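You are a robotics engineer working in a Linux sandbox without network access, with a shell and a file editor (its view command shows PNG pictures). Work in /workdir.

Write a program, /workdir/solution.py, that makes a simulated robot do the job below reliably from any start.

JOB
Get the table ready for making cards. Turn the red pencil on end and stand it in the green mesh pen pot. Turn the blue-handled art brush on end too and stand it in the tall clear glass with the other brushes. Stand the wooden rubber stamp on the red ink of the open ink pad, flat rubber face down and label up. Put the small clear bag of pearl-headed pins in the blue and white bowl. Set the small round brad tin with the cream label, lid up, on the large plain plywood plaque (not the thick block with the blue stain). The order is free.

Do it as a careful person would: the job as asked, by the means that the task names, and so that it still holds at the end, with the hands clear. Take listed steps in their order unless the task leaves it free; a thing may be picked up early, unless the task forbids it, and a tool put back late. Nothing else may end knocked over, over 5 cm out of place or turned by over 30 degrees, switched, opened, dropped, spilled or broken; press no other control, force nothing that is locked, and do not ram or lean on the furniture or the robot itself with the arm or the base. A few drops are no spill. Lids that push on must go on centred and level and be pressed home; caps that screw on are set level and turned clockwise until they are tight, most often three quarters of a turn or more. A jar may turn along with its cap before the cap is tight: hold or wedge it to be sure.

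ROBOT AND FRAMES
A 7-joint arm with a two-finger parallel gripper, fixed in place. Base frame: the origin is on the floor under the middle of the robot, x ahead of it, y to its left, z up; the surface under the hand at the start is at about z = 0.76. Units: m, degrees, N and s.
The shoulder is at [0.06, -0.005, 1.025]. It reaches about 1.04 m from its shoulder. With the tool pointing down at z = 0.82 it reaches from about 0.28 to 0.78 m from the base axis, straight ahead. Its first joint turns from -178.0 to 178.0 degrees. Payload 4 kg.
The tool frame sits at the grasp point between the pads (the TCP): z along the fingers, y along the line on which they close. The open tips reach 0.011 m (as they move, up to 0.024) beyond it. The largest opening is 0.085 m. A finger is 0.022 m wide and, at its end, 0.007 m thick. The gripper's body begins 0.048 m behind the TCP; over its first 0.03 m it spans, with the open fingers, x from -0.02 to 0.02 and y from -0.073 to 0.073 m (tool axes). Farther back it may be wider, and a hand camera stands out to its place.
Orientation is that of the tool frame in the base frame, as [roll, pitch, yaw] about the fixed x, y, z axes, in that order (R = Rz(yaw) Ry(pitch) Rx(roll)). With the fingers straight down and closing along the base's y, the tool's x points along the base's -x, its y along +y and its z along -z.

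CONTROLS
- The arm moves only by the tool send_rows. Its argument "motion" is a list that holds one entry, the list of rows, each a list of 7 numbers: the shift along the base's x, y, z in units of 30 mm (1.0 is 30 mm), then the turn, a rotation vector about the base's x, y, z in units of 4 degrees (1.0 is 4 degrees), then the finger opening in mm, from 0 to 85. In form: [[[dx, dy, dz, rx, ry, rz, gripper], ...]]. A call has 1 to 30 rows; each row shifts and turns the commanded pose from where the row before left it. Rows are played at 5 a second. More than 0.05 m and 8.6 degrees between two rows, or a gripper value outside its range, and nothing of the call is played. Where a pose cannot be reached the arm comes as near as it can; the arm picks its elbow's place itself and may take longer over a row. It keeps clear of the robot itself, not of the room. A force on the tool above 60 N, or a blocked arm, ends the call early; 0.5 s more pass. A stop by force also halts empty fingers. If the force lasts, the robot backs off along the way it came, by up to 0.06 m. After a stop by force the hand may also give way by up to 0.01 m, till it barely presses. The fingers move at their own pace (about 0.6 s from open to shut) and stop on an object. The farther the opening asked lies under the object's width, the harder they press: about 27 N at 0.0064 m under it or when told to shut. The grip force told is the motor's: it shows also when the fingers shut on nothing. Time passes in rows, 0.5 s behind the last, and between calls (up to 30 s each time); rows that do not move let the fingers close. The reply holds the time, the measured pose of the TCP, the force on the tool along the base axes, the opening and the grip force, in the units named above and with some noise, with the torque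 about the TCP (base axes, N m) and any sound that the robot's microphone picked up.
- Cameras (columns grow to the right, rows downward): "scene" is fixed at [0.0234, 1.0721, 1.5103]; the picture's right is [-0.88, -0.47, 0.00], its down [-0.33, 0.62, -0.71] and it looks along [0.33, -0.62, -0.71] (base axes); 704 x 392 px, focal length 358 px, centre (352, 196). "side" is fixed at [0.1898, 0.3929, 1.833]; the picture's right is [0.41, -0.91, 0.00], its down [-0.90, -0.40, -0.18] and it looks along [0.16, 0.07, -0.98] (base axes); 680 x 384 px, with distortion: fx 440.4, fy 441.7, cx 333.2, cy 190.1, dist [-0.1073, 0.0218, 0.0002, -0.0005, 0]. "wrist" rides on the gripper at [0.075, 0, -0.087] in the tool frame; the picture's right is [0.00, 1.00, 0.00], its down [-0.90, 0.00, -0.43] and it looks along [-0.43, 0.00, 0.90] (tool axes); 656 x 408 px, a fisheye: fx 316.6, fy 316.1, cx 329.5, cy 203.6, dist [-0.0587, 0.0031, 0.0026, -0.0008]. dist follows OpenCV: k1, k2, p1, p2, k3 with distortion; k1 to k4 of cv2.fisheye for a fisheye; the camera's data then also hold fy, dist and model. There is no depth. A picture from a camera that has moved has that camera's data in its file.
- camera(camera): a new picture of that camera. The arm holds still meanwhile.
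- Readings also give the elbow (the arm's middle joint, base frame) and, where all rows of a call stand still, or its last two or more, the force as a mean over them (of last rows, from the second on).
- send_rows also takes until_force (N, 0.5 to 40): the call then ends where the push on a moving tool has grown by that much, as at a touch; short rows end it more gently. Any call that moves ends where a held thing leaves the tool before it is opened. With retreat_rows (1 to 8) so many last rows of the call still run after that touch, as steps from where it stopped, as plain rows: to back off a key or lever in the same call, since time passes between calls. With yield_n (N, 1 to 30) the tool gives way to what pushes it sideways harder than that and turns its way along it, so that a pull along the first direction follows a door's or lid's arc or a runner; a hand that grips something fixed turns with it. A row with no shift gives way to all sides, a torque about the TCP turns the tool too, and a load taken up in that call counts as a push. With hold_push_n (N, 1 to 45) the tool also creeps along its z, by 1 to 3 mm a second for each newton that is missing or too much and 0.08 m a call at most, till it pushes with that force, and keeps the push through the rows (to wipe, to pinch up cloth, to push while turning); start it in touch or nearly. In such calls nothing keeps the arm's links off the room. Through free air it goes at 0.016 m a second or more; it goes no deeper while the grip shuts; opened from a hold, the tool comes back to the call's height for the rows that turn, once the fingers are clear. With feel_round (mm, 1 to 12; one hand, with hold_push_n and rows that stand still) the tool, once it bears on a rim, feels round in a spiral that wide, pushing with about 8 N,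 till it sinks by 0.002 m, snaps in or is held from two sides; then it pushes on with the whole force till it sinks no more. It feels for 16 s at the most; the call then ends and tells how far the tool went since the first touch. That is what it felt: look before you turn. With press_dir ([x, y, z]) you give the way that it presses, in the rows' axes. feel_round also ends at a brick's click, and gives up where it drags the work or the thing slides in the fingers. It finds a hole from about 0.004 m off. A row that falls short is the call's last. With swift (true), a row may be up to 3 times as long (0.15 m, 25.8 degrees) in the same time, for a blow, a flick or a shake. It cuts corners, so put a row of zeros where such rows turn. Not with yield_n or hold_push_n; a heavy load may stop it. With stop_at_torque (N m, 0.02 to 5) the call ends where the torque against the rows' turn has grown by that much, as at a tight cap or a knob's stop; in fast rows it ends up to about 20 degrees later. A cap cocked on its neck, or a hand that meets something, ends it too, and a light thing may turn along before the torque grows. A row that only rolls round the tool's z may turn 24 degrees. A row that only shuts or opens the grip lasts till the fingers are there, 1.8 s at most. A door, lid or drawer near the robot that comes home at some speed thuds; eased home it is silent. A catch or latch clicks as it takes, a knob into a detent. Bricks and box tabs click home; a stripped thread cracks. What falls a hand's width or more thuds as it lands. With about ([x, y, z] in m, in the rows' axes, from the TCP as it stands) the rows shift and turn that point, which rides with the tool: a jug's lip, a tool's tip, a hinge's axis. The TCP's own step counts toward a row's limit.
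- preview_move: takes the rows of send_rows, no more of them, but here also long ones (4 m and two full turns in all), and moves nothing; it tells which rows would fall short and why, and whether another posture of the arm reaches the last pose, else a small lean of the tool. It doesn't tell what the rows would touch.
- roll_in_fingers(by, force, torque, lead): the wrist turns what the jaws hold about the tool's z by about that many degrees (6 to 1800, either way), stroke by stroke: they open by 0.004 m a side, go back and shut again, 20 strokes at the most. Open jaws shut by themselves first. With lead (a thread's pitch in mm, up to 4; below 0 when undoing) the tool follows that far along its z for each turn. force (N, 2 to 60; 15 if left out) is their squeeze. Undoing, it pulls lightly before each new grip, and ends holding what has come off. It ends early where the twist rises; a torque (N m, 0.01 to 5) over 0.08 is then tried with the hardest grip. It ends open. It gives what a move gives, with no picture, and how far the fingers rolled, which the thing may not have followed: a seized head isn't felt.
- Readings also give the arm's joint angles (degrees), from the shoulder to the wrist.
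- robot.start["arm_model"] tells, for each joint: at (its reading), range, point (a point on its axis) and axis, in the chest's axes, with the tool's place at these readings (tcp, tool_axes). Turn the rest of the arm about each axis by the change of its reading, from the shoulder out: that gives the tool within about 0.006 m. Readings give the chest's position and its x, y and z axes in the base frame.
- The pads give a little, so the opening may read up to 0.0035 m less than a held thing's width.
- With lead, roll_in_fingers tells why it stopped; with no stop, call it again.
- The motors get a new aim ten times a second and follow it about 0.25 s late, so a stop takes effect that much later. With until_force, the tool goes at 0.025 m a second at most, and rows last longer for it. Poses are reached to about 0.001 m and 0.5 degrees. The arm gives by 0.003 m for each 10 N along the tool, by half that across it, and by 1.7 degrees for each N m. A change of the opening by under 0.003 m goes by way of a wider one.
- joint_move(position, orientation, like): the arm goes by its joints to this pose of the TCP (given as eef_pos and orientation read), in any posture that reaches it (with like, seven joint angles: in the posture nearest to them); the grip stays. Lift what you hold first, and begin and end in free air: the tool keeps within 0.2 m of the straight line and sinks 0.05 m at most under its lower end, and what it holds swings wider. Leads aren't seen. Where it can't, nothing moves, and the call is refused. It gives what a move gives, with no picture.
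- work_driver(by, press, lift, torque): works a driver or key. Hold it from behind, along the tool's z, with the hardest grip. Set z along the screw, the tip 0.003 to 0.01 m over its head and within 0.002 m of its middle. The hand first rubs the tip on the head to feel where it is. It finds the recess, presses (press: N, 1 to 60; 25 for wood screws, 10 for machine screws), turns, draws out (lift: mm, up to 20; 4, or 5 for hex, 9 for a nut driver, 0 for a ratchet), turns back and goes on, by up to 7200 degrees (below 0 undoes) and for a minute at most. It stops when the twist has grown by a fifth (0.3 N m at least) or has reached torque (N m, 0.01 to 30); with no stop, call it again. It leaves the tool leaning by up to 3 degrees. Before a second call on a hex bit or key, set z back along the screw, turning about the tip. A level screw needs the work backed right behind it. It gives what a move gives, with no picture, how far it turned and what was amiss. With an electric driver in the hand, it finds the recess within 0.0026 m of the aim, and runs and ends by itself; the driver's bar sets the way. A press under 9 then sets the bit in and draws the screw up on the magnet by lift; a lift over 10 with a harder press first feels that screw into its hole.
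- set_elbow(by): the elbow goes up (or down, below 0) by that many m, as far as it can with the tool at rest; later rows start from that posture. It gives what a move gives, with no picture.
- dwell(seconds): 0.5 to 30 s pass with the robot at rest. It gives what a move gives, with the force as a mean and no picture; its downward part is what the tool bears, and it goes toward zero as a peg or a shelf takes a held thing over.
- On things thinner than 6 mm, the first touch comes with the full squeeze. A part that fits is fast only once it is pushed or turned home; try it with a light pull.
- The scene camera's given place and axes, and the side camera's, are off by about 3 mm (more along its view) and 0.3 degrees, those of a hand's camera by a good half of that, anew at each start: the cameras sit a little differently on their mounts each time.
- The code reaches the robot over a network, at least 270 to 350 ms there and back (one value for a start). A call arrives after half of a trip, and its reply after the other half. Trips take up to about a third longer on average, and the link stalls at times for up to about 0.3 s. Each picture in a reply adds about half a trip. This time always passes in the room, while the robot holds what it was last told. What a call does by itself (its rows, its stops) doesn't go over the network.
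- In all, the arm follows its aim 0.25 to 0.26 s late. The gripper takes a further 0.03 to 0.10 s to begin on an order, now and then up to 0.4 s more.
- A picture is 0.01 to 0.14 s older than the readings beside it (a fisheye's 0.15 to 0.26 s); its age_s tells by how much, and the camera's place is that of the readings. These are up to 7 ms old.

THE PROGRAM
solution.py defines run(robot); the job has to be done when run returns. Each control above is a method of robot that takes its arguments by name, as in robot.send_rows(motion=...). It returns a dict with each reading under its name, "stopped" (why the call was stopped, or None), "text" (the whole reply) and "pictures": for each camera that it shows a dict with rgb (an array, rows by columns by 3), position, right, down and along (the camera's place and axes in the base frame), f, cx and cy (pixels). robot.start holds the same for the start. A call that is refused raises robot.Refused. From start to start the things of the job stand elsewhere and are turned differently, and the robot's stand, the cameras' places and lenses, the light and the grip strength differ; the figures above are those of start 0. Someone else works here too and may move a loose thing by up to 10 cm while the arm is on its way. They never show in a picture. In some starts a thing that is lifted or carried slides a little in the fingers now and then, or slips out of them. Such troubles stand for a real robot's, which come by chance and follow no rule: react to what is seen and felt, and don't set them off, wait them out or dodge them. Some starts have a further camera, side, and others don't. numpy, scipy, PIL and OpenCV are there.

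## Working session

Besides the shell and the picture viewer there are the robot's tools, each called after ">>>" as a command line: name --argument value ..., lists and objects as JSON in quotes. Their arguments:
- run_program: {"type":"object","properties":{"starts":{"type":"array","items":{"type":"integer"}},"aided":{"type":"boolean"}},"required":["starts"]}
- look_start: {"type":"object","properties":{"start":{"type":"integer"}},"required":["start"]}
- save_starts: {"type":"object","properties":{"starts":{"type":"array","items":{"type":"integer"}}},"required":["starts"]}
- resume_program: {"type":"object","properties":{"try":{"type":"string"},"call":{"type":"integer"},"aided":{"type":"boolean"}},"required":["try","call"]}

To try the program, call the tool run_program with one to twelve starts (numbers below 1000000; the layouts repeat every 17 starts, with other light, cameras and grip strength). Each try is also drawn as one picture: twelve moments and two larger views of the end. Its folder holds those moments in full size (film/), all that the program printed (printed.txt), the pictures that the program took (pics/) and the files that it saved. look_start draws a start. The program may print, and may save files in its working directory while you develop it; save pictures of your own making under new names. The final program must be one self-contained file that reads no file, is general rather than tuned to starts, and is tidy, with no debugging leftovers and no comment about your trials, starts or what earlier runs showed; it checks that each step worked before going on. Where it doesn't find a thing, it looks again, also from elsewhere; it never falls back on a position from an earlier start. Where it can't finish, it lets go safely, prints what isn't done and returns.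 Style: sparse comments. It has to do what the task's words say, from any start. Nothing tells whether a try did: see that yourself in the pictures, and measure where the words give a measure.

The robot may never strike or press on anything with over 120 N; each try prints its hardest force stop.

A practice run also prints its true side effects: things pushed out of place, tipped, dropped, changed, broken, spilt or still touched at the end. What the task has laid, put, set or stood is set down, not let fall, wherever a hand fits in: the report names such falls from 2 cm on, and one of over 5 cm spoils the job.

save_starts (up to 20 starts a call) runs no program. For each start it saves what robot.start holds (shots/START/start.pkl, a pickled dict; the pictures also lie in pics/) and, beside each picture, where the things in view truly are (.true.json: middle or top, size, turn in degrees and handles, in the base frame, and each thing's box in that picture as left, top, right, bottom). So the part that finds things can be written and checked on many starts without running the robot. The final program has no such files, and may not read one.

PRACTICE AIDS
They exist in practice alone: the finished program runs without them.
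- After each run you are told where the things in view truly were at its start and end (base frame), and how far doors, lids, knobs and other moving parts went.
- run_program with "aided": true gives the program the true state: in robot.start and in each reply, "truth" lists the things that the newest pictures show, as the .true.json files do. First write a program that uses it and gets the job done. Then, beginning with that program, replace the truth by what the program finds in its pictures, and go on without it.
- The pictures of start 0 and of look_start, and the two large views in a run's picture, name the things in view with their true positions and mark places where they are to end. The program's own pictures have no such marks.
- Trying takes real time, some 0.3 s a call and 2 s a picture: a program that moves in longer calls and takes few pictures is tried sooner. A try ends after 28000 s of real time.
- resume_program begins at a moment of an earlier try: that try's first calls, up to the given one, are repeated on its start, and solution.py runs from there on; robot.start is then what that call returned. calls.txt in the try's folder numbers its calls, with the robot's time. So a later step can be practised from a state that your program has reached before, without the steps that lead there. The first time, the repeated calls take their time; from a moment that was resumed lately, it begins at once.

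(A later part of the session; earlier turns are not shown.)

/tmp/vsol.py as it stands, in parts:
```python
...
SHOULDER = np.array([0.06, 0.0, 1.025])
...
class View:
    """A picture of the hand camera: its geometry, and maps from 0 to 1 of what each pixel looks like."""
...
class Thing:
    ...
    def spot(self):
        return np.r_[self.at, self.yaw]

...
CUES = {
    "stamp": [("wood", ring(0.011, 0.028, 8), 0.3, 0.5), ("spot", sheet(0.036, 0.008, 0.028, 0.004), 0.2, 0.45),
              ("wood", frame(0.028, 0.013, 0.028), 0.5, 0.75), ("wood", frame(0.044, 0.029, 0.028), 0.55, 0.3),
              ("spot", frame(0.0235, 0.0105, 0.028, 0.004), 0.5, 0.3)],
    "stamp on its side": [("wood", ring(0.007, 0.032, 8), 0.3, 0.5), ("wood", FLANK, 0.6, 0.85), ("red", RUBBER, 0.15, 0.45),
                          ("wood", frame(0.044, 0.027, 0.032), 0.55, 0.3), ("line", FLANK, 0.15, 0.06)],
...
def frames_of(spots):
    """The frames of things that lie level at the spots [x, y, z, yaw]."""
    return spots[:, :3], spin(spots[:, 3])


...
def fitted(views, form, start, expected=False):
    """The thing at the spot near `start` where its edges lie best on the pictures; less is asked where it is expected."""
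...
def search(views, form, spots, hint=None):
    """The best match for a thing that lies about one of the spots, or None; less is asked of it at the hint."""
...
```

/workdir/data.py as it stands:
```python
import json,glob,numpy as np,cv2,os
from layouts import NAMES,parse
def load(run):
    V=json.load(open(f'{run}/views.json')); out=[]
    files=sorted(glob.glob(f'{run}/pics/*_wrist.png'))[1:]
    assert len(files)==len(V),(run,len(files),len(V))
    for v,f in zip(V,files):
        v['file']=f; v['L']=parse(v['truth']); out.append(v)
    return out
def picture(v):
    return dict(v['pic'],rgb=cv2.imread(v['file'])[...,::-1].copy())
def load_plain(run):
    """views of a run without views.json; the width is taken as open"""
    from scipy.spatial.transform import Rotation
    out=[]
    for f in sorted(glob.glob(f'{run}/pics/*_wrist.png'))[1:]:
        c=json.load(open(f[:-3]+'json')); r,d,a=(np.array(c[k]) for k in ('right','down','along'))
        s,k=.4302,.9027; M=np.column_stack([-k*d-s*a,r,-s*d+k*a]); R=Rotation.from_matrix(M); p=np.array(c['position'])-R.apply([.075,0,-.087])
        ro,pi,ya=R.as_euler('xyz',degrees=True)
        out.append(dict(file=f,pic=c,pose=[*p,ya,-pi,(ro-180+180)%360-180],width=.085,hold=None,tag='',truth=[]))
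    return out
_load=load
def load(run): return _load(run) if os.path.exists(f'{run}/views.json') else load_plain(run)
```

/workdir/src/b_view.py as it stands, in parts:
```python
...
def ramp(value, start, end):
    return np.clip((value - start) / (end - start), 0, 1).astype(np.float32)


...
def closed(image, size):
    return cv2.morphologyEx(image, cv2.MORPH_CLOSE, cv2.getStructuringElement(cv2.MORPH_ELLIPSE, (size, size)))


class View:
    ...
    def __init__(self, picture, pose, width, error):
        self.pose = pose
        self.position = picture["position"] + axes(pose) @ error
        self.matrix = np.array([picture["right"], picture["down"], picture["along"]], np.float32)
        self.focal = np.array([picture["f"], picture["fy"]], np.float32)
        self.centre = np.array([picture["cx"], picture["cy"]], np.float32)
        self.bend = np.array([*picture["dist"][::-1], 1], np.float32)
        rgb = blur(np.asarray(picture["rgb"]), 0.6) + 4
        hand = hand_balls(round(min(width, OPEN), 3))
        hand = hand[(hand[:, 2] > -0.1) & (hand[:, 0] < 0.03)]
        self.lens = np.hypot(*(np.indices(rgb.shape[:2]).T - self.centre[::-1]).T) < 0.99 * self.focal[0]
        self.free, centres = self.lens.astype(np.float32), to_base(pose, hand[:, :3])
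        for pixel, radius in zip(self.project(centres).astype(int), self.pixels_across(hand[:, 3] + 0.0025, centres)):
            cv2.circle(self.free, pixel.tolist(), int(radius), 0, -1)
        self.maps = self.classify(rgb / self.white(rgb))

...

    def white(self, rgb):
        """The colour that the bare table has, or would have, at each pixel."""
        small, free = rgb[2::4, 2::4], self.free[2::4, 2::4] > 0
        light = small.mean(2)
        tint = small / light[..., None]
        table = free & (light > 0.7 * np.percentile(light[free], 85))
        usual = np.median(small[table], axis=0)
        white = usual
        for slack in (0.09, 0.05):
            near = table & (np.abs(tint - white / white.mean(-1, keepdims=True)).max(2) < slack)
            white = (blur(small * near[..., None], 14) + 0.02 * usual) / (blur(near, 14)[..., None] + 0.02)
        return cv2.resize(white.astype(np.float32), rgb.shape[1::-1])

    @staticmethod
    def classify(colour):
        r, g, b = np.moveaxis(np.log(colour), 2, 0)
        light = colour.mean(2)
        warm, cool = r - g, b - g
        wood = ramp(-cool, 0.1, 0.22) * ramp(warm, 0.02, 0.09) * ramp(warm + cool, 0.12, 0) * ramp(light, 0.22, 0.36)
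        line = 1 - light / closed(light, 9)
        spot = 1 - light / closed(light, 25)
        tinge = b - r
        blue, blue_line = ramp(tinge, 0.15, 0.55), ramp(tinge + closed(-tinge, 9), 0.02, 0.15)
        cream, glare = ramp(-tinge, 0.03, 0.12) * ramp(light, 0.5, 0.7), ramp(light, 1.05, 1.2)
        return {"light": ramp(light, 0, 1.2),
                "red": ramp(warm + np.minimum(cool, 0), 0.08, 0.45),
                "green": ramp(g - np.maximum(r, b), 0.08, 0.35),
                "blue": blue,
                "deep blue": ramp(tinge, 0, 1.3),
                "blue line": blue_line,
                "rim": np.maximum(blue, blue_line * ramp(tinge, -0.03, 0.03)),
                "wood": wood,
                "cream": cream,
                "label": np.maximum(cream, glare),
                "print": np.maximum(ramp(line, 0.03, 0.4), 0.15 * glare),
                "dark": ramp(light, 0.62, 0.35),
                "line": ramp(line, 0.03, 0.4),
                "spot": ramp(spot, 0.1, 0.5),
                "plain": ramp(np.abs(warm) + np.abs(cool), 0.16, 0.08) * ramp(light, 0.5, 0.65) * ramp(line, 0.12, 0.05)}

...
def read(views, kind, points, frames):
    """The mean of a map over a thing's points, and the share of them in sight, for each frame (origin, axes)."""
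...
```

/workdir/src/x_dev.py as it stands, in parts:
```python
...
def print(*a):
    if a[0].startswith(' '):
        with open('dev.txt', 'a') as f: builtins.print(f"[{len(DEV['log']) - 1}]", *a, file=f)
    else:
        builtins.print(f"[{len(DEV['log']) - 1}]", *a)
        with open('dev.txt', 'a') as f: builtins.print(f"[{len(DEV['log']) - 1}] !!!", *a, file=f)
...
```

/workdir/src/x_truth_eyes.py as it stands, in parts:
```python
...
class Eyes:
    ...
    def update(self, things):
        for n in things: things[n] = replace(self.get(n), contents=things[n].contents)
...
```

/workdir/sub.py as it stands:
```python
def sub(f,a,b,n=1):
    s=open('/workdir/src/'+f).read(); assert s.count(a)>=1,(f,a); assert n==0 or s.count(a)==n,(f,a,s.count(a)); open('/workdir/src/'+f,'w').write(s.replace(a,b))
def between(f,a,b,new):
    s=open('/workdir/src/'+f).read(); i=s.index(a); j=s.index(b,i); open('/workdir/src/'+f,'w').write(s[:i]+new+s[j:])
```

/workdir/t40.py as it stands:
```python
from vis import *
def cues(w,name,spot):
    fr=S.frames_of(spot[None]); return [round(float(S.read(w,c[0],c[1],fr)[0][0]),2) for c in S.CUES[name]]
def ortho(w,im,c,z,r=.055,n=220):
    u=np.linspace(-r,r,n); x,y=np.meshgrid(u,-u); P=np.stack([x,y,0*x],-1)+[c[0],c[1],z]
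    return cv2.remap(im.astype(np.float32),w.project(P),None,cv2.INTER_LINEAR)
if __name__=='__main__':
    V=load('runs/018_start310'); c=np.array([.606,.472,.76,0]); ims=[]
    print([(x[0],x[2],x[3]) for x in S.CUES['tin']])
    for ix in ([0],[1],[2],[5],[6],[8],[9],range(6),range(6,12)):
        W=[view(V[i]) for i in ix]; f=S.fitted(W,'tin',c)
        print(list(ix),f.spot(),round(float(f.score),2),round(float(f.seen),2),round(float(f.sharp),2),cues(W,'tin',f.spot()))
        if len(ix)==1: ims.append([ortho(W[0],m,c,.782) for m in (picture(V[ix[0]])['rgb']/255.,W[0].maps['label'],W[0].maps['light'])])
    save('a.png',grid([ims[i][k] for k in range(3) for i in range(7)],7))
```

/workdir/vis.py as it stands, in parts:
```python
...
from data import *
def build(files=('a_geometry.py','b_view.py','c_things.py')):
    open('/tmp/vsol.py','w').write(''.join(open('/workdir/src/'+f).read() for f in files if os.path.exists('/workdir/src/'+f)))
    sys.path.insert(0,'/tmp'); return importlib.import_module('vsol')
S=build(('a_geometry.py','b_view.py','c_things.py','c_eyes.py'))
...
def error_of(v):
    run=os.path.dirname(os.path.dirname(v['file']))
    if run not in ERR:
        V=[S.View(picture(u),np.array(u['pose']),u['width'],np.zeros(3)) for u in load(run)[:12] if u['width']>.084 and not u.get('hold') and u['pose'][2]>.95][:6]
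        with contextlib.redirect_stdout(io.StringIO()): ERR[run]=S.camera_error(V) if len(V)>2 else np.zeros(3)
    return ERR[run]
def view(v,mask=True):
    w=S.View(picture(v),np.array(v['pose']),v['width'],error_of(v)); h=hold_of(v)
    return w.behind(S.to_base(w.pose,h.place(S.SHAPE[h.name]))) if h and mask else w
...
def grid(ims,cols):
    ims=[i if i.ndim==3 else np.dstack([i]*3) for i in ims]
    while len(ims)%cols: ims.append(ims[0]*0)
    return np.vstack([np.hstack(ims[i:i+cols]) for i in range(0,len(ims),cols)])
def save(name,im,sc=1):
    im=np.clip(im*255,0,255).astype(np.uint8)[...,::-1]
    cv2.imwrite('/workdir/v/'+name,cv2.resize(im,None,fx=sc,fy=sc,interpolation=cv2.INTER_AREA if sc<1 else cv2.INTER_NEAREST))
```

View /workdir/v/a.png

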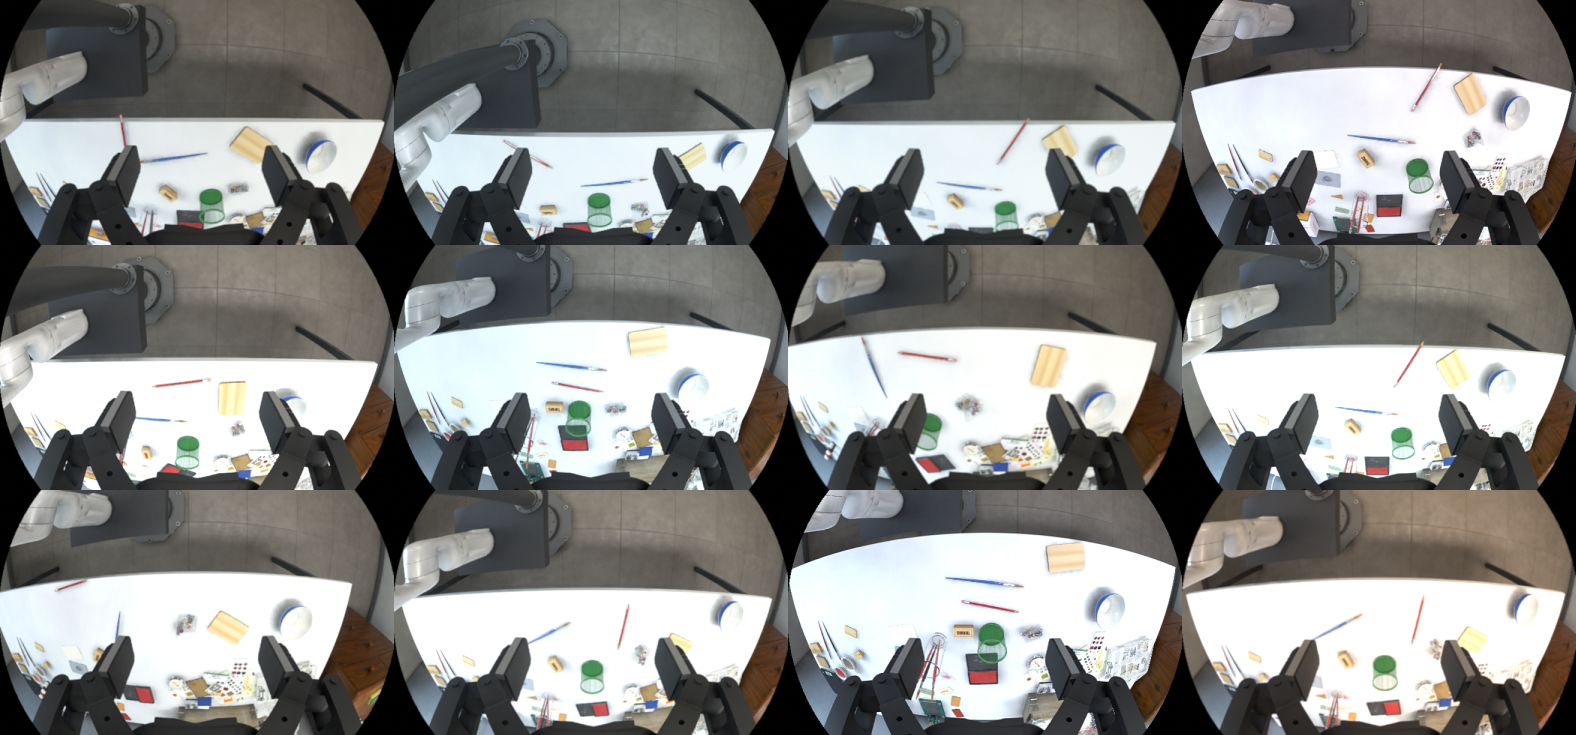

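```bash
cd /workdir && export OMP_NUM_THREADS=1 OPENBLAS_NUM_THREADS=1; cat t15.py; python3 - <<'E'
from vis import *
for run in ('018_start310','018_start308','018_start307','014_start264','014_start257'):
    V=load('runs/'+run); o=[]
    for v in V[:9]+V[20:50:5]:
        im=picture(v)['rgb'].astype(float); m=im.mean(2); o.append((round(m[m>3].mean()),round(np.percentile(m,80)),round(100*(im.min(2)>248).mean())))
    print(run,o)
E
```

```text
# hint fits: at the true place and at false places, in close views
from vis import *
import pickle
P=int(sys.argv[1])
from multiprocessing import Pool
def one(run):
    rng=np.random.default_rng(1); out=[]
    for i,v in enumerate(load(run)):
        w=None
        for n,t in v['L'].items():
            if v.get('hold') and v['hold']['name']==n or t[4]>20: continue
            cam=np.array(v['pic']['position']); z=t[3]-S.HEIGHT[n]/2 if n!='pad' else S.TABLE
            z=S.TABLE if abs(z-S.TABLE)<.006 or n not in S.PLACE else z
            if n in('pad','plaque','bowl') and any(S.PLACE.get(m)==n and np.hypot(u[0]-t[0],u[1]-t[1])<.06 and not(v.get('hold') and v['hold']['name']==m) for m,u in v['L'].items()): continue
            spot=np.array([t[0],t[1],z,t[2]])
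            if np.linalg.norm(spot[:2]-np.array(v['pose'][:2]))>.1 or np.linalg.norm(spot[:3]-cam)>.42: continue
            w=w or view(v)
            fs=[S.fitted([w],n,spot+[0,0,0,d],P) for d in ((0,180) if n in('pad',) else (0,))]
            f=max(fs,key=lambda f:f.score)
            out.append((run[-8:],i,n,True,float(f.score),float(f.seen),float(f.sharp),float(np.linalg.norm(f.at-spot[:3]))))
            for k in range(4):
                d=rng.uniform(.025,.1)*S.level(rng.uniform(0,360))
                g=S.fitted([w],n,f.spot()+np.r_[d,0],P)
                if np.linalg.norm(g.at-f.at)>.012 and np.linalg.norm(g.at-f.at-d)<.1: out.append((run[-8:],i,n,False,float(g.score),float(g.seen),float(g.sharp),float(np.linalg.norm(g.at-f.at))))
    return out
if __name__=='__main__':
    R=sum(Pool(2).map(one,sorted(glob.glob('/workdir/runs/01[1-9]_*')),1),[])
    for n in S.CUES:
        T=np.array([r[4:] for r in R if r[2]==n and r[3] and r[5]>.3]); F=np.array([r[4:] for r in R if r[2]==n and not r[3] and r[5]>.3])
        H=sum(r[2]==n and r[3] and r[5]<=.3 for r in R)
        print(n,len(T),'hidden',H,'true<.3/.1/.05',[(T[:,0]<x).sum() for x in(.3,.1,.05)],'err',np.percentile(T[:,3],[50,95,100]).round(4),'| false',len(F),'>.3/.1/.05/.02',[(F[:,0]>x).sum() for x in(.3,.1,.05,.02)])
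    print([ (r[0],r[1],r[2],round(r[4],2),round(r[5],2),round(r[6],2)) for r in R if r[3] and r[5]>.3 and r[4]<.1])
    print([ (r[0],r[1],r[2],round(r[4],2),round(r[5],2),round(r[6],2),round(r[7],3)) for r in R if not r[3] and r[5]>.3 and r[4]>.1][:40])
018_start310 [(162, 254, 25), (173, 255, 36), (172, 255, 34), (177, 255, 37), (193, 255, 44), (185, 255, 38), (184, 255, 43), (161, 255, 31), (184, 255, 40), (165, 255, 30), (189, 255, 39), (172, 254, 31), (169, 255, 34), (186, 254, 33), (172, 254, 33)]
018_start308 [(149, 239, 13), (141, 223, 0), (156, 242, 3), (154, 232, 0), (162, 232, 0), (167, 243, 12), (176, 230, 0), (174, 230, 1), (174, 230, 1), (174, 232, 5), (170, 232, 0), (160, 218, 0), (168, 230, 1), (174, 238, 3), (152, 222, 0)]
018_start307 [(145, 227, 0), (135, 211, 0), (135, 205, 0), (144, 215, 0), (153, 216, 0), (160, 225, 4), (152, 203, 0), (154, 217, 1), (166, 230, 4), (136, 207, 0), (165, 218, 0), (161, 214, 0), (162, 212, 0), (179, 230, 0), (115, 170, 0)]
014_start264 [(137, 221, 0), (131, 206, 0), (130, 198, 0), (136, 207, 0), (139, 192, 0), (141, 196, 0), (157, 194, 0), (157, 207, 0), (152, 195, 0), (154, 205, 0), (157, 215, 0), (147, 219, 0), (138, 204, 0), (163, 208, 0), (117, 182, 0)]
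014_start257 [(135, 212, 0), (154, 237, 3), (148, 222, 0), (152, 224, 0), (158, 220, 0), (166, 235, 1), (182, 233, 0), (172, 222, 0), (181, 231, 1), (176, 229, 2), (148, 208, 0), (137, 200, 0), (172, 237, 0), (170, 234, 0), (156, 220, 0)]
```

```bash
cd /workdir && export OMP_NUM_THREADS=1 OPENBLAS_NUM_THREADS=1; cat >> data.py <<'E'
GAIN=[float(os.environ.get('GAIN',0))]
def picture(v):
    rgb=cv2.imread(v['file'])[...,::-1].copy()
    if GAIN[0]: rgb=np.clip(rgb*(255*GAIN[0]/np.percentile(rgb.mean(2),80)),0,255).astype(np.uint8)
    return dict(v['pic'],rgb=rgb)
E
cat > t42.py <<'E'
# survey finds under overexposure
from vis import *
import data
from multiprocessing import Pool
NAMESX=sys.argv[2].split(',') if len(sys.argv)>2 else list(S.HEIGHT)
def one(a):
    run,g=a; V=load(run)[:6]; error_of(V[0]); data.GAIN[0]=g; W=[view(v) for v in V]; data.GAIN[0]=0; L={}
    for v in V: L.update(v['L'])
    sp=S.grid((.1,-.5),(1,1),.003); sp=sp[np.linalg.norm(sp[:,:2]-S.SHOULDER[:2],axis=1)<.98]; out={}
    for n in NAMESX:
        if n not in L: continue
        f=S.search(W,n,sp.copy()); t=S.fitted(W,n,np.r_[L[n][:2],.76,L[n][2]])
        out[n]=(np.linalg.norm(f.at[:2]-L[n][:2]) if f else -1,f.score if f else 0,f.sharp if f else t.sharp,[round(float(S.read(W,c[0],c[1],S.frames_of(t.spot()[None]))[0][0]),2) for c in S.CUES[n]])
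    return run,out
if __name__=='__main__':
    runs=sorted(glob.glob('runs/01[23467]_*'))
    for g in map(float,sys.argv[1].split(',')):
        R=Pool(2).map(one,[(r,g) for r in runs],1); print('gain',g,len(R))
        for n in NAMESX:
            A=np.array([o[n][:3] for _,o in R if n in o]); C=np.array([o[n][3] for _,o in R if n in o])
            print(f'  {n:7} lost {(A[:,0]<0).sum()} wrong {(A[:,0]>.012).sum()} err {A[A[:,0]<.012,0].max():.4f} score',np.percentile(A[:,1],[0,10,50]).round(2),'sharp',np.percentile(A[:,2],[0,10,50]).round(2),'cues',np.median(C,0).round(2).tolist())
E
python3 - <<'E'
from sub import *
f='b_view.py'
sub(f,'self.maps = self.classify(rgb / self.white(rgb))','self.maps = self.classify(rgb / self.white(rgb), ramp(rgb.min(2), 238, 252))')
sub(f,'def classify(colour):','def classify(colour, burnt):')
sub(f,'''        cream, glare = ramp(-tinge, 0.03, 0.12) * ramp(light, 0.5, 0.7), ramp(light, 1.05, 1.2)
''','''        cream, glare = np.maximum(ramp(-tinge, 0.03, 0.12) * ramp(light, 0.5, 0.7), burnt), ramp(light, 1.05, 1.2)
''')
E
python3 t40.py; timeout 560 python3 t42.py 1.1
```

```text
[('label', 0.15, 0.3), ('label', 0.25, 0.55), ('wood', 0.4, 0.1), ('line', 0.07, 0.03), ('print', 0.04, 0.11), ('red', 0.25, 0.1), ('spot', 0.04, 0.14)]
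[0] [0.606 0.472 0.76  0.   ] 0.0 0.0 0.0 [0.0, 0.0, 0.0, 0.0, 0.0, 0.0, 0.0]
[1] [0.606  0.4731 0.76   0.    ] 0.69 1.0 0.7 [0.95, 0.92, 0.0, 0.0, 0.09, 0.0, 0.34]
[2] [0.6064 0.4735 0.76   0.    ] 0.16 0.33 0.74 [0.93, 0.86, 0.0, 0.01, 0.0, 0.0, 0.55]
[5] [0.6063 0.4731 0.76   0.    ] 0.73 1.0 0.79 [1.0, 0.92, 0.0, 0.0, 0.09, 0.0, 0.24]
[6] [0.6045 0.4716 0.76   0.    ] 0.03 0.23 0.97 [0.0, 1.0, 0.0, 0.0, 0.0, 0.0, 0.12]
[8] [0.6056 0.4727 0.76   0.    ] 1.0 1.0 0.78 [0.99, 0.92, 0.0, 0.0, 0.14, 0.0, 0.16]
[9] [0.606 0.472 0.76  0.   ] 0.0 0.0 0.0 [0.0, 0.0, 0.0, 0.0, 0.0, 0.0, 0.0]
[0, 1, 2, 3, 4, 5] [0.6063 0.4731 0.76   0.    ] 0.64 1.0 0.72 [0.97, 0.91, 0.0, 0.0, 0.08, 0.0, 0.29]
[6, 7, 8, 9, 10, 11] [0.6056 0.4728 0.76   0.    ] 0.75 1.0 0.58 [0.98, 0.89, 0.0, 0.0, 0.09, 0.0, 0.2]
gain 1.1 24
  stamp   lost 0 wrong 0 err 0.0037 score [0.33 0.66 1.  ] sharp [0.65 0.7  0.86] cues [0.92, 0.66, 0.86, 0.0, 0.03]
  pad     lost 0 wrong 0 err 0.0053 score [1. 1. 1.] sharp [0.75 0.9  1.1 ] cues [1.0, 0.99, 0.88, 0.0, 0.93]
  tin     lost 4 wrong 0 err 0.0048 score [0.   0.   0.77] sharp [0.08 0.35 0.49] cues [0.92, 0.84, 0.0, 0.0, 0.09, 0.0, 0.3]
  plaque  lost 15 wrong 3 err 0.0026 score [0. 0. 0.] sharp [0.04 0.13 0.3 ] cues [0.33, 0.36, 0.0, 0.0]
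  bag     lost 3 wrong 0 err 0.0057 score [0.   0.11 1.  ] sharp [1.48 1.63 2.08] cues [0.38, 0.54, 0.91, 0.68, 0.76, 0.0, 0.0, 0.02]
  bowl    lost 1 wrong 1 err 0.0028 score [0.   0.72 1.  ] sharp [0.14 0.2  0.27] cues [0.3, 0.3, 0.0, 0.0]
  brush   lost 1 wrong 0 err 0.0037 score [0. 1. 1.] sharp [1.46 1.59 1.93] cues [0.26, 0.8, 0.48, 0.0, 0.0, 0.84]
  glass   lost 0 wrong 0 err 0.0033 score [0.81 1.   1.  ] sharp [0.27 0.34 0.49] cues [0.68, 0.7, 0.14, 0.0, 0.12]
  pencil  lost 0 wrong 0 err 0.0033 score [1. 1. 1.] sharp [1.76 1.88 2.17] cues [0.26, 0.82, 0.7, 0.7, 0.0, 0.0, 0.0, 0.48, 0.0]
  pot     lost 0 wrong 0 err 0.0027 score [0.31 0.67 1.  ] sharp [0.47 0.53 0.67] cues [0.54, 0.54, 0.19, 0.9]
```

```bash
cd /workdir && export OMP_NUM_THREADS=1 OPENBLAS_NUM_THREADS=1; python3 - <<'E'
from sub import *
f='b_view.py'
sub(f,'self.classify(rgb / self.white(rgb), ramp(rgb.min(2), 238, 252))','self.classify(rgb / self.white(rgb), ramp(rgb, 238, 252))')
sub(f,'''    def classify(colour, burnt):
''','''    def classify(colour, burnt):
        """The maps, from the colours relative to the table's; `burnt` marks the channels that are overexposed."""
''')
sub(f,'''        wood = ramp(-cool, 0.1, 0.22) * ramp(warm, 0.02, 0.09) * ramp(warm + cool, 0.12, 0) * ramp(light, 0.22, 0.36)
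''','''        wood = (ramp(-cool * (1 + burnt[..., 1]), 0.1, 0.22) * np.maximum(ramp(warm, 0.02, 0.09), burnt[..., 0])
                * ramp(warm + cool, 0.12, 0) * ramp(light, 0.22, 0.36))
''')
sub(f,'''        cream, glare = np.maximum(ramp(-tinge, 0.03, 0.12) * ramp(light, 0.5, 0.7), burnt), ramp(light, 1.05, 1.2)
''','''        cream = np.maximum(ramp(-tinge, 0.03, 0.12) * ramp(light, 0.5, 0.7), burnt.min(2))
        glare = ramp(light, 1.05, 1.2)
''')
E
python3 - <<'E'
from vis import *
import data
V=load('runs/018_start310'); U=load('runs/014_start264'); ims=[]
for v,g in ((V[1],0),(U[1],1.0),(U[1],1.05),(U[1],1.1)):
    error_of(v); data.GAIN[0]=g; im=picture(v)['rgb']; print(g,(im.min(2)>248).mean().round(2)); w=view(v); data.GAIN[0]=0
    ims.append(np.vstack([im/255,np.dstack([w.maps['wood']]*3)]))
save('a.png',grid(ims,4),.6)
E
timeout 540 python3 t42.py 1.1,0 tin,plaque,bag,stamp
```

```text
0 0.36
1.0 0.08
1.05 0.18
1.1 0.29
gain 1.1 24
  tin     lost 4 wrong 0 err 0.0048 score [0.   0.   0.77] sharp [0.08 0.35 0.49] cues [0.92, 0.84, 0.0, 0.0, 0.09, 0.0, 0.3]
  plaque  lost 0 wrong 0 err 0.0041 score [0.68 1.   1.  ] sharp [0.3  0.39 0.56] cues [0.86, 0.99, 0.0, 0.0]
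  bag     lost 3 wrong 0 err 0.0057 score [0.   0.11 1.  ] sharp [1.48 1.63 2.08] cues [0.38, 0.54, 0.92, 0.68, 0.76, 0.0, 0.0, 0.02]
  stamp   lost 0 wrong 0 err 0.0040 score [0.33 0.81 1.  ] sharp [0.69 0.71 0.91] cues [0.97, 0.66, 0.88, 0.0, 0.03]
gain 0.0 24
  tin     lost 0 wrong 0 err 0.0031 score [0.75 0.97 1.  ] sharp [0.52 0.56 0.66] cues [1.0, 0.92, 0.0, 0.0, 0.2, 0.0, 0.4]
  plaque  lost 0 wrong 0 err 0.0031 score [1. 1. 1.] sharp [0.4  0.44 0.49] cues [0.83, 0.98, 0.0, 0.0]
  bag     lost 0 wrong 0 err 0.0054 score [1. 1. 1.] sharp [1.96 2.   2.24] cues [0.51, 0.55, 0.94, 0.77, 0.83, 0.0, 0.0, 0.02]
  stamp   lost 0 wrong 0 err 0.0036 score [1. 1. 1.] sharp [0.71 0.78 0.98] cues [1.0, 0.68, 0.9, 0.01, 0.06]
```

View /workdir/v/a.png

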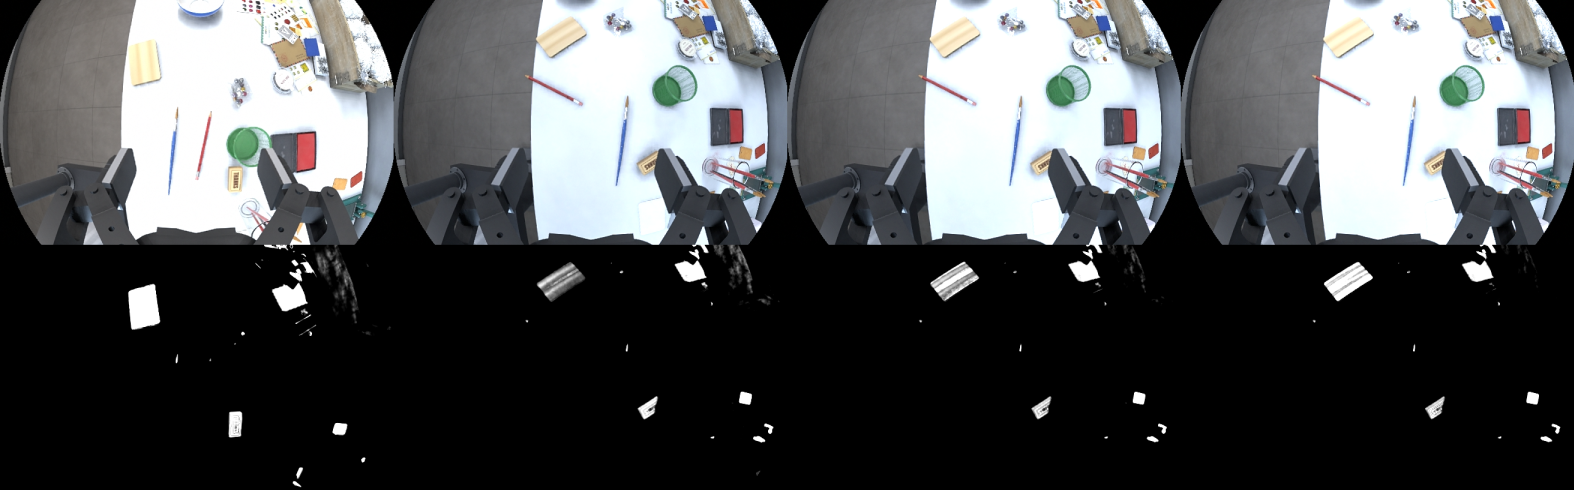

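```bash
cd /workdir && export OMP_NUM_THREADS=1 OPENBLAS_NUM_THREADS=1; cp src/b_view.py /tmp/b_view_before.py; python3 - <<'E'
from sub import *
f='b_view.py'
sub(f,'''        self.maps = self.classify(rgb / self.white(rgb), ramp(rgb, 238, 252))
''','''        burnt = ramp(rgb, 238, 252)
        rgb = self.restored(rgb, burnt)
        self.maps = self.classify(rgb / self.white(rgb), burnt)
''')
sub(f,'''    def white(self, rgb):
''','''    def restored(self, rgb, burnt):
        """The picture with its overexposed channels raised, by the tint that the table has where it is shaded."""
        pixels = rgb[::3, ::3][self.free[::3, ::3] > 0]
        pixels = pixels[pixels.mean(1) > 0.7 * np.percentile(pixels.mean(1), 85)]
        tints = pixels / pixels.mean(1, keepdims=True)
        shaded = (pixels.max(1) < 250) & (np.abs(tints - np.median(tints, axis=0)).max(1) < 0.11)
        if shaded.sum() < 100:
            return rgb
        tint = np.median(tints[shaded], axis=0)
        return rgb + burnt ** 2 * ((rgb / tint).max(2, keepdims=True) * tint - rgb)

    def white(self, rgb):
''')
E
python3 t40.py | tail -3; timeout 560 python3 t42.py 1.0,1.1 tin,plaque,bag,stamp,bowl,brush
```

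```text
[9] [0.606 0.472 0.76  0.   ] 0.0 0.0 0.0 [0.0, 0.0, 0.0, 0.0, 0.0, 0.0, 0.0]
[0, 1, 2, 3, 4, 5] [0.606  0.4727 0.76   0.    ] 1.0 1.0 0.74 [0.99, 0.95, 0.0, 0.0, 0.11, 0.0, 0.34]
[6, 7, 8, 9, 10, 11] [0.6053 0.4727 0.76   0.    ] 1.0 1.0 0.61 [0.99, 0.93, 0.0, 0.0, 0.11, 0.0, 0.23]
gain 1.0 24
  tin     lost 18 wrong 0 err 0.0023 score [0. 0. 0.] sharp [0.34 0.45 0.62] cues [0.88, 0.84, 0.46, 0.01, 0.19, 0.0, 0.39]
  plaque  lost 0 wrong 0 err 0.0031 score [1. 1. 1.] sharp [0.45 0.47 0.51] cues [0.86, 1.0, 0.01, 0.0]
  bag     lost 0 wrong 0 err 0.0054 score [1. 1. 1.] sharp [2.01 2.06 2.27] cues [0.47, 0.56, 0.95, 0.75, 0.82, 0.0, 0.0, 0.02]
  stamp   lost 0 wrong 0 err 0.0039 score [1. 1. 1.] sharp [0.71 0.78 1.  ] cues [1.0, 0.69, 0.91, 0.01, 0.04]
  bowl    lost 0 wrong 0 err 0.0030 score [0.48 1.   1.  ] sharp [0.19 0.25 0.32] cues [0.33, 0.34, 0.0, 0.0]
  brush   lost 0 wrong 0 err 0.0033 score [0.84 1.   1.  ] sharp [1.46 1.64 1.88] cues [0.24, 0.72, 0.4, 0.0, 0.0, 0.9]
```

```bash
cd /workdir && export OMP_NUM_THREADS=1 OPENBLAS_NUM_THREADS=1; python3 - <<'E'
from sub import *
sub('b_view.py','''        wood = (ramp(-cool * (1 + burnt[..., 1]), 0.1, 0.22) * np.maximum(ramp(warm, 0.02, 0.09), burnt[..., 0])
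''','''        wood = (ramp(-cool, 0.1, 0.22) * np.maximum(ramp(warm, 0.02, 0.09), burnt[..., :2].min(2))
''')
E
cat > t43.py <<'E'
# fits at the true places in the survey views, under overexposure
from vis import *
import data
from multiprocessing import Pool
G=[float(x) for x in sys.argv[1].split(',')]
def one(run):
    V=load(run)[:6]; error_of(V[0]); L={}; out={}
    for v in V: L.update(v['L'])
    for g in G:
        data.GAIN[0]=g; W=[view(v) for v in V]; data.GAIN[0]=0
        for n in S.HEIGHT:
            if n not in L: continue
            t=max((S.fitted(W,n,np.r_[L[n][:2],.76,L[n][2]+d]) for d in ((0,180) if n in('pad','brush','pencil') else (0,))),key=lambda t:t.score)
            if np.linalg.norm(t.at[:2]-L[n][:2])>.012: continue
            out[g,n]=(t.score,t.sharp,*[float(S.read(W,c[0],c[1],S.frames_of(t.spot()[None]))[0][0]) for c in S.CUES[n]])
    return out
if __name__=='__main__':
    R=Pool(2).map(one,sorted(glob.glob('runs/01[23467]_*')),1)
    for n in S.HEIGHT:
        for g in G:
            A=np.array([o[g,n] for o in R if (g,n) in o]); bad=A[:,0]<.35
            if bad.sum() or g==G[0]: print(f'{n:7} {g} bad {bad.sum()}/{len(A)}',np.median(A[bad] if bad.sum() else A,0).round(2).tolist())
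E
timeout 560 python3 t43.py 0,0.95,1.0,1.05,1.1,1.15
```

```text
stamp   0.0 bad 0/24 [1.0, 0.98, 0.99, 0.69, 0.91, 0.01, 0.05]
pad     0.0 bad 0/24 [1.0, 1.05, 1.0, 0.99, 0.91, 0.0, 0.94]
tin     0.0 bad 0/24 [1.0, 0.66, 1.0, 0.92, 0.0, 0.0, 0.2, 0.0, 0.4]
tin     1.05 bad 1/24 [0.33, 0.29, 0.32, 0.4, 0.0, 0.01, 0.13, 0.0, 0.29]
tin     1.1 bad 4/24 [0.14, 0.3, 0.69, 0.64, 0.0, 0.0, 0.08, 0.0, 0.25]
tin     1.15 bad 6/24 [0.06, 0.49, 0.96, 0.94, 0.0, 0.0, 0.04, 0.0, 0.23]
plaque  0.0 bad 0/24 [1.0, 0.5, 0.83, 0.98, 0.0, 0.0]
plaque  0.95 bad 1/24 [0.01, 0.25, 0.32, 0.41, 0.0, 0.0]
plaque  1.0 bad 1/24 [0.0, 0.14, 0.27, 0.3, 0.0, 0.0]
plaque  1.05 bad 1/24 [0.08, 0.25, 0.49, 0.48, 0.02, 0.0]
bag     0.0 bad 0/24 [1.0, 2.24, 0.51, 0.55, 0.94, 0.77, 0.83, 0.0, 0.0, 0.02]
bowl    0.0 bad 0/24 [1.0, 0.34, 0.36, 0.37, 0.0, 0.0]
bowl    1.1 bad 1/24 [0.35, 0.19, 0.2, 0.21, 0.0, 0.0]
bowl    1.15 bad 1/24 [0.21, 0.18, 0.19, 0.19, 0.0, 0.0]
brush   0.0 bad 0/24 [1.0, 1.91, 0.25, 0.73, 0.42, 0.0, 0.0, 0.88]
glass   0.0 bad 0/24 [1.0, 0.5, 0.7, 0.7, 0.14, 0.0, 0.14]
pencil  0.0 bad 0/24 [1.0, 2.23, 0.28, 0.83, 0.72, 0.73, 0.0, 0.0, 0.0, 0.51, 0.0]
pot     0.0 bad 0/24 [1.0, 0.74, 0.57, 0.57, 0.2, 0.92]
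```

```bash
cd /workdir && export OMP_NUM_THREADS=1 OPENBLAS_NUM_THREADS=1; cat > t44.py <<'E'
from vis import *
import data
old=S.View.classify
def cl(colour,burnt):
    m=old(colour,burnt); r,g,b=np.moveaxis(np.log(colour),2,0); m['warm']=(r-g).astype(np.float32); m['cool']=(b-g).astype(np.float32); m['bR']=burnt[...,0].copy(); m['bG']=burnt[...,1].copy(); return m
S.View.classify=staticmethod(cl)
for run in sorted(glob.glob('runs/01[2347]_*')):
    V=load(run)[:6]; error_of(V[0]); L={}
    for v in V: L.update(v['L'])
    o=[]
    for g in (0,1.0):
        data.GAIN[0]=g; W=[view(v) for v in V]; data.GAIN[0]=0
        o.append([round(float(S.read(W,k,S.CUES['plaque'][1][1],S.frames_of(np.r_[L['plaque'][:2],.76,L['plaque'][2]][None]))[0][0]),2) for k in ('wood','warm','cool','bR','bG')])
        o.append([round(float(S.read(W,k,S.CUES['tin'][2][1],S.frames_of(np.r_[L['tin'][:2],.76,0][None]))[0][0]),2) for k in ('warm','cool')])
    print(run[5:],o,np.percentile(picture(V[2])['rgb'].reshape(-1,3),75,axis=0))
E
python3 t44.py
```

```text
012_start204 [[0.95, 0.13, -0.23, 0.0, 0.0], [0.04, -0.09], [0.94, 0.13, -0.24, 0.73, 0.0], [0.01, -0.07]] [171. 176. 186.]
012_start207 [[0.69, 0.08, -0.25, 0.95, 0.0], [0.02, -0.09], [0.29, 0.02, -0.25, 1.0, 0.14], [-0.0, -0.09]] [246. 223. 211.]
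012_start219 [[0.99, 0.13, -0.26, 0.31, 0.0], [0.03, -0.1], [0.97, 0.12, -0.26, 0.61, 0.03], [0.01, -0.11]] [243. 244. 247.]
013_start221 [[0.97, 0.13, -0.24, 0.0, 0.0], [0.04, -0.09], [0.94, 0.1, -0.26, 0.84, 0.36], [0.0, -0.02]] [175. 194. 207.]
013_start225 [[1.0, 0.14, -0.27, 0.0, 0.0], [0.04, -0.1], [1.0, 0.14, -0.28, 0.32, 0.0], [0.0, -0.07]] [159. 169. 177.]
013_start229 [[0.98, 0.13, -0.25, 0.0, 0.0], [0.04, -0.09], [0.97, 0.13, -0.25, 0.48, 0.03], [-0.0, -0.06]] [172. 176. 183.]
013_start232 [[0.98, 0.13, -0.26, 0.0, 0.0], [0.04, -0.1], [0.98, 0.14, -0.27, 0.45, 0.02], [0.01, -0.1]] [176. 185. 194.]
013_start236 [[0.98, 0.13, -0.26, 0.0, 0.0], [0.04, -0.1], [0.87, 0.11, -0.27, 0.71, 0.01], [0.01, -0.1]] [187. 180. 180.]
013_start237 [[0.97, 0.13, -0.25, 0.0, 0.0], [0.04, -0.1], [0.88, 0.1, -0.26, 0.82, 0.13], [0.01, -0.1]] [180. 183. 181.]
014_start257 [[0.96, 0.12, -0.24, 0.25, 0.0], [0.02, -0.09], [0.93, 0.1, -0.26, 0.81, 0.24], [0.0, -0.08]] [211. 223. 226.]
014_start261 [[0.97, 0.13, -0.25, 0.0, 0.0], [0.04, -0.09], [0.98, 0.14, -0.26, 0.57, 0.01], [0.0, -0.07]] [164. 172. 175.]
014_start262 [[0.98, 0.13, -0.25, 0.0, 0.0], [0.04, -0.1], [0.97, 0.13, -0.25, 0.83, 0.06], [0.01, -0.1]] [156. 169. 180.]
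014_start264 [[0.97, 0.13, -0.23, 0.0, 0.0], [0.04, -0.09], [0.96, 0.13, -0.23, 0.2, 0.01], [0.01, -0.01]] [179. 195. 214.]
014_start265 [[0.94, 0.12, -0.23, 0.0, 0.0], [0.04, -0.09], [0.96, 0.12, -0.25, 0.58, 0.15], [0.0, -0.07]] [177. 197. 213.]
014_start267 [[0.92, 0.12, -0.23, 0.05, 0.0], [0.04, -0.09], [0.82, 0.08, -0.25, 0.86, 0.27], [0.01, -0.08]] [219. 223. 224.]
014_start268 [[0.99, 0.13, -0.27, 0.0, 0.0], [0.04, -0.1], [0.94, 0.12, -0.29, 0.56, 0.12], [-0.0, -0.1]] [159. 166. 170.]
014_start269 [[0.97, 0.13, -0.26, 0.0, 0.0], [0.04, -0.09], [0.96, 0.12, -0.27, 0.84, 0.03], [0.0, -0.07]] [175. 181. 184.]
017_start53 [[0.95, 0.12, -0.25, 0.0, 0.0], [0.04, -0.09], [0.87, 0.09, -0.27, 0.83, 0.15], [0.0, -0.07]] [179. 182. 188.]
017_start57 [[0.98, 0.13, -0.25, 0.07, 0.0], [0.04, -0.09], [0.94, 0.12, -0.25, 0.61, 0.0], [-0.0, -0.05]] [204. 200. 198.]
017_start62 [[0.97, 0.13, -0.26, 0.0, 0.0], [0.04, -0.09], [0.98, 0.13, -0.26, 0.55, 0.03], [0.01, -0.13]] [206. 221. 228.]
017_start66 [[0.97, 0.13, -0.26, 0.0, 0.0], [0.04, -0.1], [0.97, 0.13, -0.25, 0.1, 0.01], [0.02, -0.1]] [165. 182. 195.]
```

```bash
cd /workdir && export OMP_NUM_THREADS=1 OPENBLAS_NUM_THREADS=1; python3 - <<'E'
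from sub import *
f='b_view.py'
sub(f,'np.maximum(ramp(warm, 0.02, 0.09), burnt[..., :2].min(2))','np.maximum(ramp(warm, 0.02, 0.09), burnt[..., 0])')
sub(f,'''"print": np.maximum(ramp(line, 0.03, 0.4), 0.15 * glare),''','''"print": np.maximum(ramp(line * (1 + closed(burnt.min(2), 9)), 0.03, 0.4), 0.15 * glare),''')
sub(f,'''        cream = np.maximum(ramp(-tinge, 0.03, 0.12) * ramp(light, 0.5, 0.7), burnt.min(2))
''','''        cream = np.maximum(ramp(-tinge, 0.03, 0.12) * ramp(light, 0.5, 0.7), burnt[..., :2].min(2))
''')
E
timeout 560 python3 t43.py 0,0.95,1.0,1.05,1.1,1.15,1.2 | grep -v "bad 0"
```

```text
tin     1.2 bad 3/24 [0.04, 0.33, 1.0, 1.0, 0.0, 0.0, 0.04, 0.0, 0.19]
plaque  1.2 bad 3/24 [0.06, 0.25, 0.41, 0.47, 0.01, 0.0]
bowl    1.1 bad 1/24 [0.35, 0.19, 0.2, 0.21, 0.0, 0.0]
bowl    1.15 bad 1/24 [0.21, 0.18, 0.19, 0.19, 0.0, 0.0]
bowl    1.2 bad 1/24 [0.09, 0.16, 0.16, 0.17, 0.0, 0.0]
```

```bash
cd /workdir && export OMP_NUM_THREADS=1 OPENBLAS_NUM_THREADS=1; timeout 570 python3 t42.py 1.1 tin,plaque,bag,stamp
```

```text
gain 1.1 24
  tin     lost 0 wrong 0 err 0.0035 score [1. 1. 1.] sharp [0.48 0.51 0.62] cues [0.99, 0.96, 0.0, 0.0, 0.25, 0.0, 0.33]
  plaque  lost 0 wrong 0 err 0.0035 score [1. 1. 1.] sharp [0.37 0.46 0.51] cues [0.81, 0.96, 0.01, 0.0]
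  bag     lost 0 wrong 0 err 0.0054 score [1. 1. 1.] sharp [1.94 2.03 2.22] cues [0.41, 0.56, 0.95, 0.7, 0.78, 0.0, 0.0, 0.02]
  stamp   lost 0 wrong 0 err 0.0036 score [1. 1. 1.] sharp [0.7  0.76 0.96] cues [0.99, 0.67, 0.92, 0.01, 0.03]
```

```bash
cd /workdir && export OMP_NUM_THREADS=1 OPENBLAS_NUM_THREADS=1; sed -i "s/01\[1-9\]_\*/01[234]_*/; s/for n in S.CUES:/for n in S.HEIGHT:/; s/enumerate(load(run)):/enumerate(load(run)[:80]):/" t15.py; (time timeout 280 python3 t15.py 1) 2>&1 | cut -c1-900; (GAIN=1.08 timeout 280 python3 t15.py 1) | cut -c1-1100
```

```text
stamp 150 hidden 10 true<.3/.1/.05 [np.int64(0), np.int64(0), np.int64(0)] err [0.0015 0.0027 0.0039] | false 585 >.3/.1/.05/.02 [np.int64(8), np.int64(14), np.int64(18), np.int64(23)]
pad 45 hidden 9 true<.3/.1/.05 [np.int64(0), np.int64(0), np.int64(0)] err [0.0019 0.0044 0.0051] | false 169 >.3/.1/.05/.02 [np.int64(2), np.int64(6), np.int64(6), np.int64(8)]
tin 118 hidden 4 true<.3/.1/.05 [np.int64(4), np.int64(3), np.int64(3)] err [0.0009 0.0027 0.0067] | false 455 >.3/.1/.05/.02 [np.int64(0), np.int64(1), np.int64(3), np.int64(6)]
plaque 46 hidden 2 true<.3/.1/.05 [np.int64(0), np.int64(0), np.int64(0)] err [0.0008 0.0021 0.0023] | false 144 >.3/.1/.05/.02 [np.int64(1), np.int64(3), np.int64(4), np.int64(5)]
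bag 106 hidden 0 true<.3/.1/.05 [np.int64(0), np.int64(0), np.int64(0)] err [0.0023 0.0041 0.0051] | false 398 >.3/.1/.05/.02 [np.int64(0), np.int64(0), np.int64(0), np.int64(0)]
bowl 48 hidden 0 true<.3/.1/.05 [np.int64(0), np.int64(0), np.int64(0)] err [0.001  0.0023 0.003 ] | false 140 >.3/.1/.05/.02 [np.int64(0), np.int64(0), np.int64(0), np.int64(0)]
brush 116 hidden 0 true<.3/.1/.05 [np.int64(1), np.int64(1), np.int64(0)] err [0.0019 0.0048 0.0074] | false 435 >.3/.1/.05/.02 [np.int64(2), np.int64(5), np.int64(5), np.int64(7)]
glass 50 hidden 6 true<.3/.1/.05 [np.int64(0), np.int64(0), np.int64(0)] err [0.0017 0.0044 0.0049] | false 189 >.3/.1/.05/.02 [np.int64(0), np.int64(0), np.int64(0), np.int64(1)]
pencil 114 hidden 5 true<.3/.1/.05 [np.int64(4), np.int64(0), np.int64(0)] err [0.0019 0.0043 0.0081] | false 445 >.3/.1/.05/.02 [np.int64(0), np.int64(0), np.int64(3), np.int64(4)]
pot 111 hidden 5 true<.3/.1/.05 [np.int64(0), np.int64(0), np.int64(0)] err [0.0016 0.0035 0.0047] | false 404 >.3/.1/.05/.02 [np.int64(2), np.int64(4), np.int64(7), np.int64(8)]
[('start207', 21, 'tin', 0.03, 1.0, 0.21), ('start207', 79, 'tin', 0.0, 1.0, 0.17), ('start236', 68, 'tin', 0.01, 1.0, 0.42), ('start262', 7, 'brush', 0.06, 0.68, 0.74)]
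[('start204', 11, 'pad', 0.12, 1.0, 0.48, 0.046), ('start207', 13, 'stamp', 0.25, 1.0, 0.46, 0.044), ('start221', 10, 'pad', 0.33, 0.33, 0.69, 0.022), ('start221', 32, 'plaque', 0.11, 0.34, 0.33, 0.025), ('start221', 46, 'brush', 0.17, 1.0, 0.7, 0.029), ('start221', 73, 'stamp', 0.9, 1.0, 0.76, 0.026), ('start225', 6, 'stamp', 0.2, 1.0, 0.42, 0.089), ('start225', 9, 'stamp', 0.37, 0.56, 0.49, 0.043), ('start225', 12, 'stamp', 0.24, 1.0, 0.43, 0.079), ('start225', 16, 'pot', 0.1, 0.36, 0.32, 0.039), ('start229', 14, 'pad', 0.16, 0.98, 0.56, 0.056), ('start236', 10, 'stamp', 0.8, 1.0, 0.95, 0.015), ('start236', 24, 'plaque', 0.13, 0.44, 0.26, 0.041), ('start236', 38, 'brush', 1.0, 1.0, 1.39, 0.049), ('start237', 8, 'stamp', 0.2, 1.0, 0.69, 0.023), ('start237', 31, 'brush', 0.14, 1.0, 0.68, 0.017), ('start237', 63, 'pad', 0.2, 0.39, 0.82, 0.025), ('start237', 66, 'stamp', 0.33, 1.0, 0.48, 0

real	1m1.470s
user	1m48.676s
sys	0m9.228s
stamp 150 hidden 10 true<.3/.1/.05 [np.int64(0), np.int64(0), np.int64(0)] err [0.0015 0.0027 0.0039] | false 586 >.3/.1/.05/.02 [np.int64(7), np.int64(10), np.int64(15), np.int64(21)]
pad 46 hidden 8 true<.3/.1/.05 [np.int64(0), np.int64(0), np.int64(0)] err [0.002  0.0043 0.0049] | false 169 >.3/.1/.05/.02 [np.int64(2), np.int64(7), np.int64(8), np.int64(9)]
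tin 118 hidden 4 true<.3/.1/.05 [np.int64(7), np.int64(1), np.int64(1)] err [0.0009 0.0026 0.0062] | false 456 >.3/.1/.05/.02 [np.int64(7), np.int64(17), np.int64(21), np.int64(27)]
plaque 46 hidden 2 true<.3/.1/.05 [np.int64(0), np.int64(0), np.int64(0)] err [0.0009 0.0021 0.0023] | false 144 >.3/.1/.05/.02 [np.int64(0), np.int64(0), np.int64(2), np.int64(2)]
bag 106 hidden 0 true<.3/.1/.05 [np.int64(0), np.int64(0), np.int64(0)] err [0.0023 0.0042 0.0051] | false 399 >.3/.1/.05/.02 [np.int64(0), np.int64(0), np.int64(0), np.int64(0)]
bowl 48 hidden 0 true<.3/.1/.05 [np.int64(0), np.int64(0), np.int64(0)] err [0.0009 0.0022 0.003 ] | false 139 >.3/.1/.05/.02 [np.int64(0), np.int64(0), np.int64(0), np.int64(0)]
brush 116 hidden 0 true<.3/.1/.05 [np.int64(1), np.int64(0), np.int64(0)] err [0.0019 0.0051 0.0072] | false 434 >.3/.1/.05/.02 [np.int64(3), np.int64(5), np.int64(5), np.int64(7)]
glass 50 hidden 6 true<.3/.1/.05 [np.int64(0), np.int64(0), np.int64(0)] err [0.0017 0.0043 0.0049] | false 189 >.3/.1/.05/.02 [np.int64(0), np.int64(1), np.int64(1), np.int64(2)]
pencil 114 hidden 5 true<.3/.1/.05 [np.int64(4), np.int64(0), np.int64(0)] err [0.0018 0.004  0.0093] | false 445 >.3/.1/.05/.02 [np.int64(0), np.int64(1), np.int64(3), np.int64(4)]
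pot 111 hidden 5 true<.3/.1/.05 [np.int64(0), np.int64(0), np.int64(0)] err [0.0017 0.0035 0.0046] | false 405 >.3/.1/.05/.02 [np.int64(2), np.int64(5), np.int64(7), np.int64(9)]
[('start236', 25, 'tin', 0.01, 1.0, 0.34)]
[('start204', 11, 'pad', 0.11, 1.0, 0.48, 0.046), ('start204', 19, 'pad', 0.13, 0.37, 0.54, 0.021), ('start204', 25, 'tin', 0.11, 1.0, 0.21, 0.082), ('start207', 13, 'stamp', 0.26, 1.0, 0.47, 0.044), ('start207', 15, 'tin', 0.55, 1.0, 0.27, 0.088), ('start219', 20, 'pad', 0.12, 0.4, 0.62, 0.028), ('start221', 10, 'pad', 0.31, 0.35, 0.69, 0.021), ('start221', 15, 'tin', 0.15, 1.0, 0.25, 0.064), ('start221', 16, 'tin', 0.47, 1.0, 0.28, 0.083), ('start221', 19, 'tin', 0.12, 1.0, 0.21, 0.103), ('start221', 46, 'brush', 0.18, 1.0, 0.71, 0.029), ('start221', 73, 'stamp', 0.89, 1.0, 0.76, 0.026), ('start225', 9, 'stamp', 0.43, 0.56, 0.51, 0.043), ('start225', 12, 'pot', 0.16, 0.34, 0.38, 0.052), ('start225', 16, 'pot', 0.14, 0.36, 0.34, 0.039), ('start225', 28, 'tin', 0.38, 1.0, 0.26, 0.085), ('start229', 14, 'pad', 0.15, 0.98, 0.56, 0.056), ('start232', 15, 'tin', 0.13, 1.0, 0.25, 0.063), ('start232', 16, 'tin', 0.37, 1.0, 0.29, 0.083), ('start232', 17, 'tin', 0.21, 1.0, 0.21, 0.06), ('start232', 42, 'glass', 0.15, 0.62, 0.22, 0.028), ('start236', 19, 'tin', 0.25, 0.86, 0.26, 0.081), ('sta
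```

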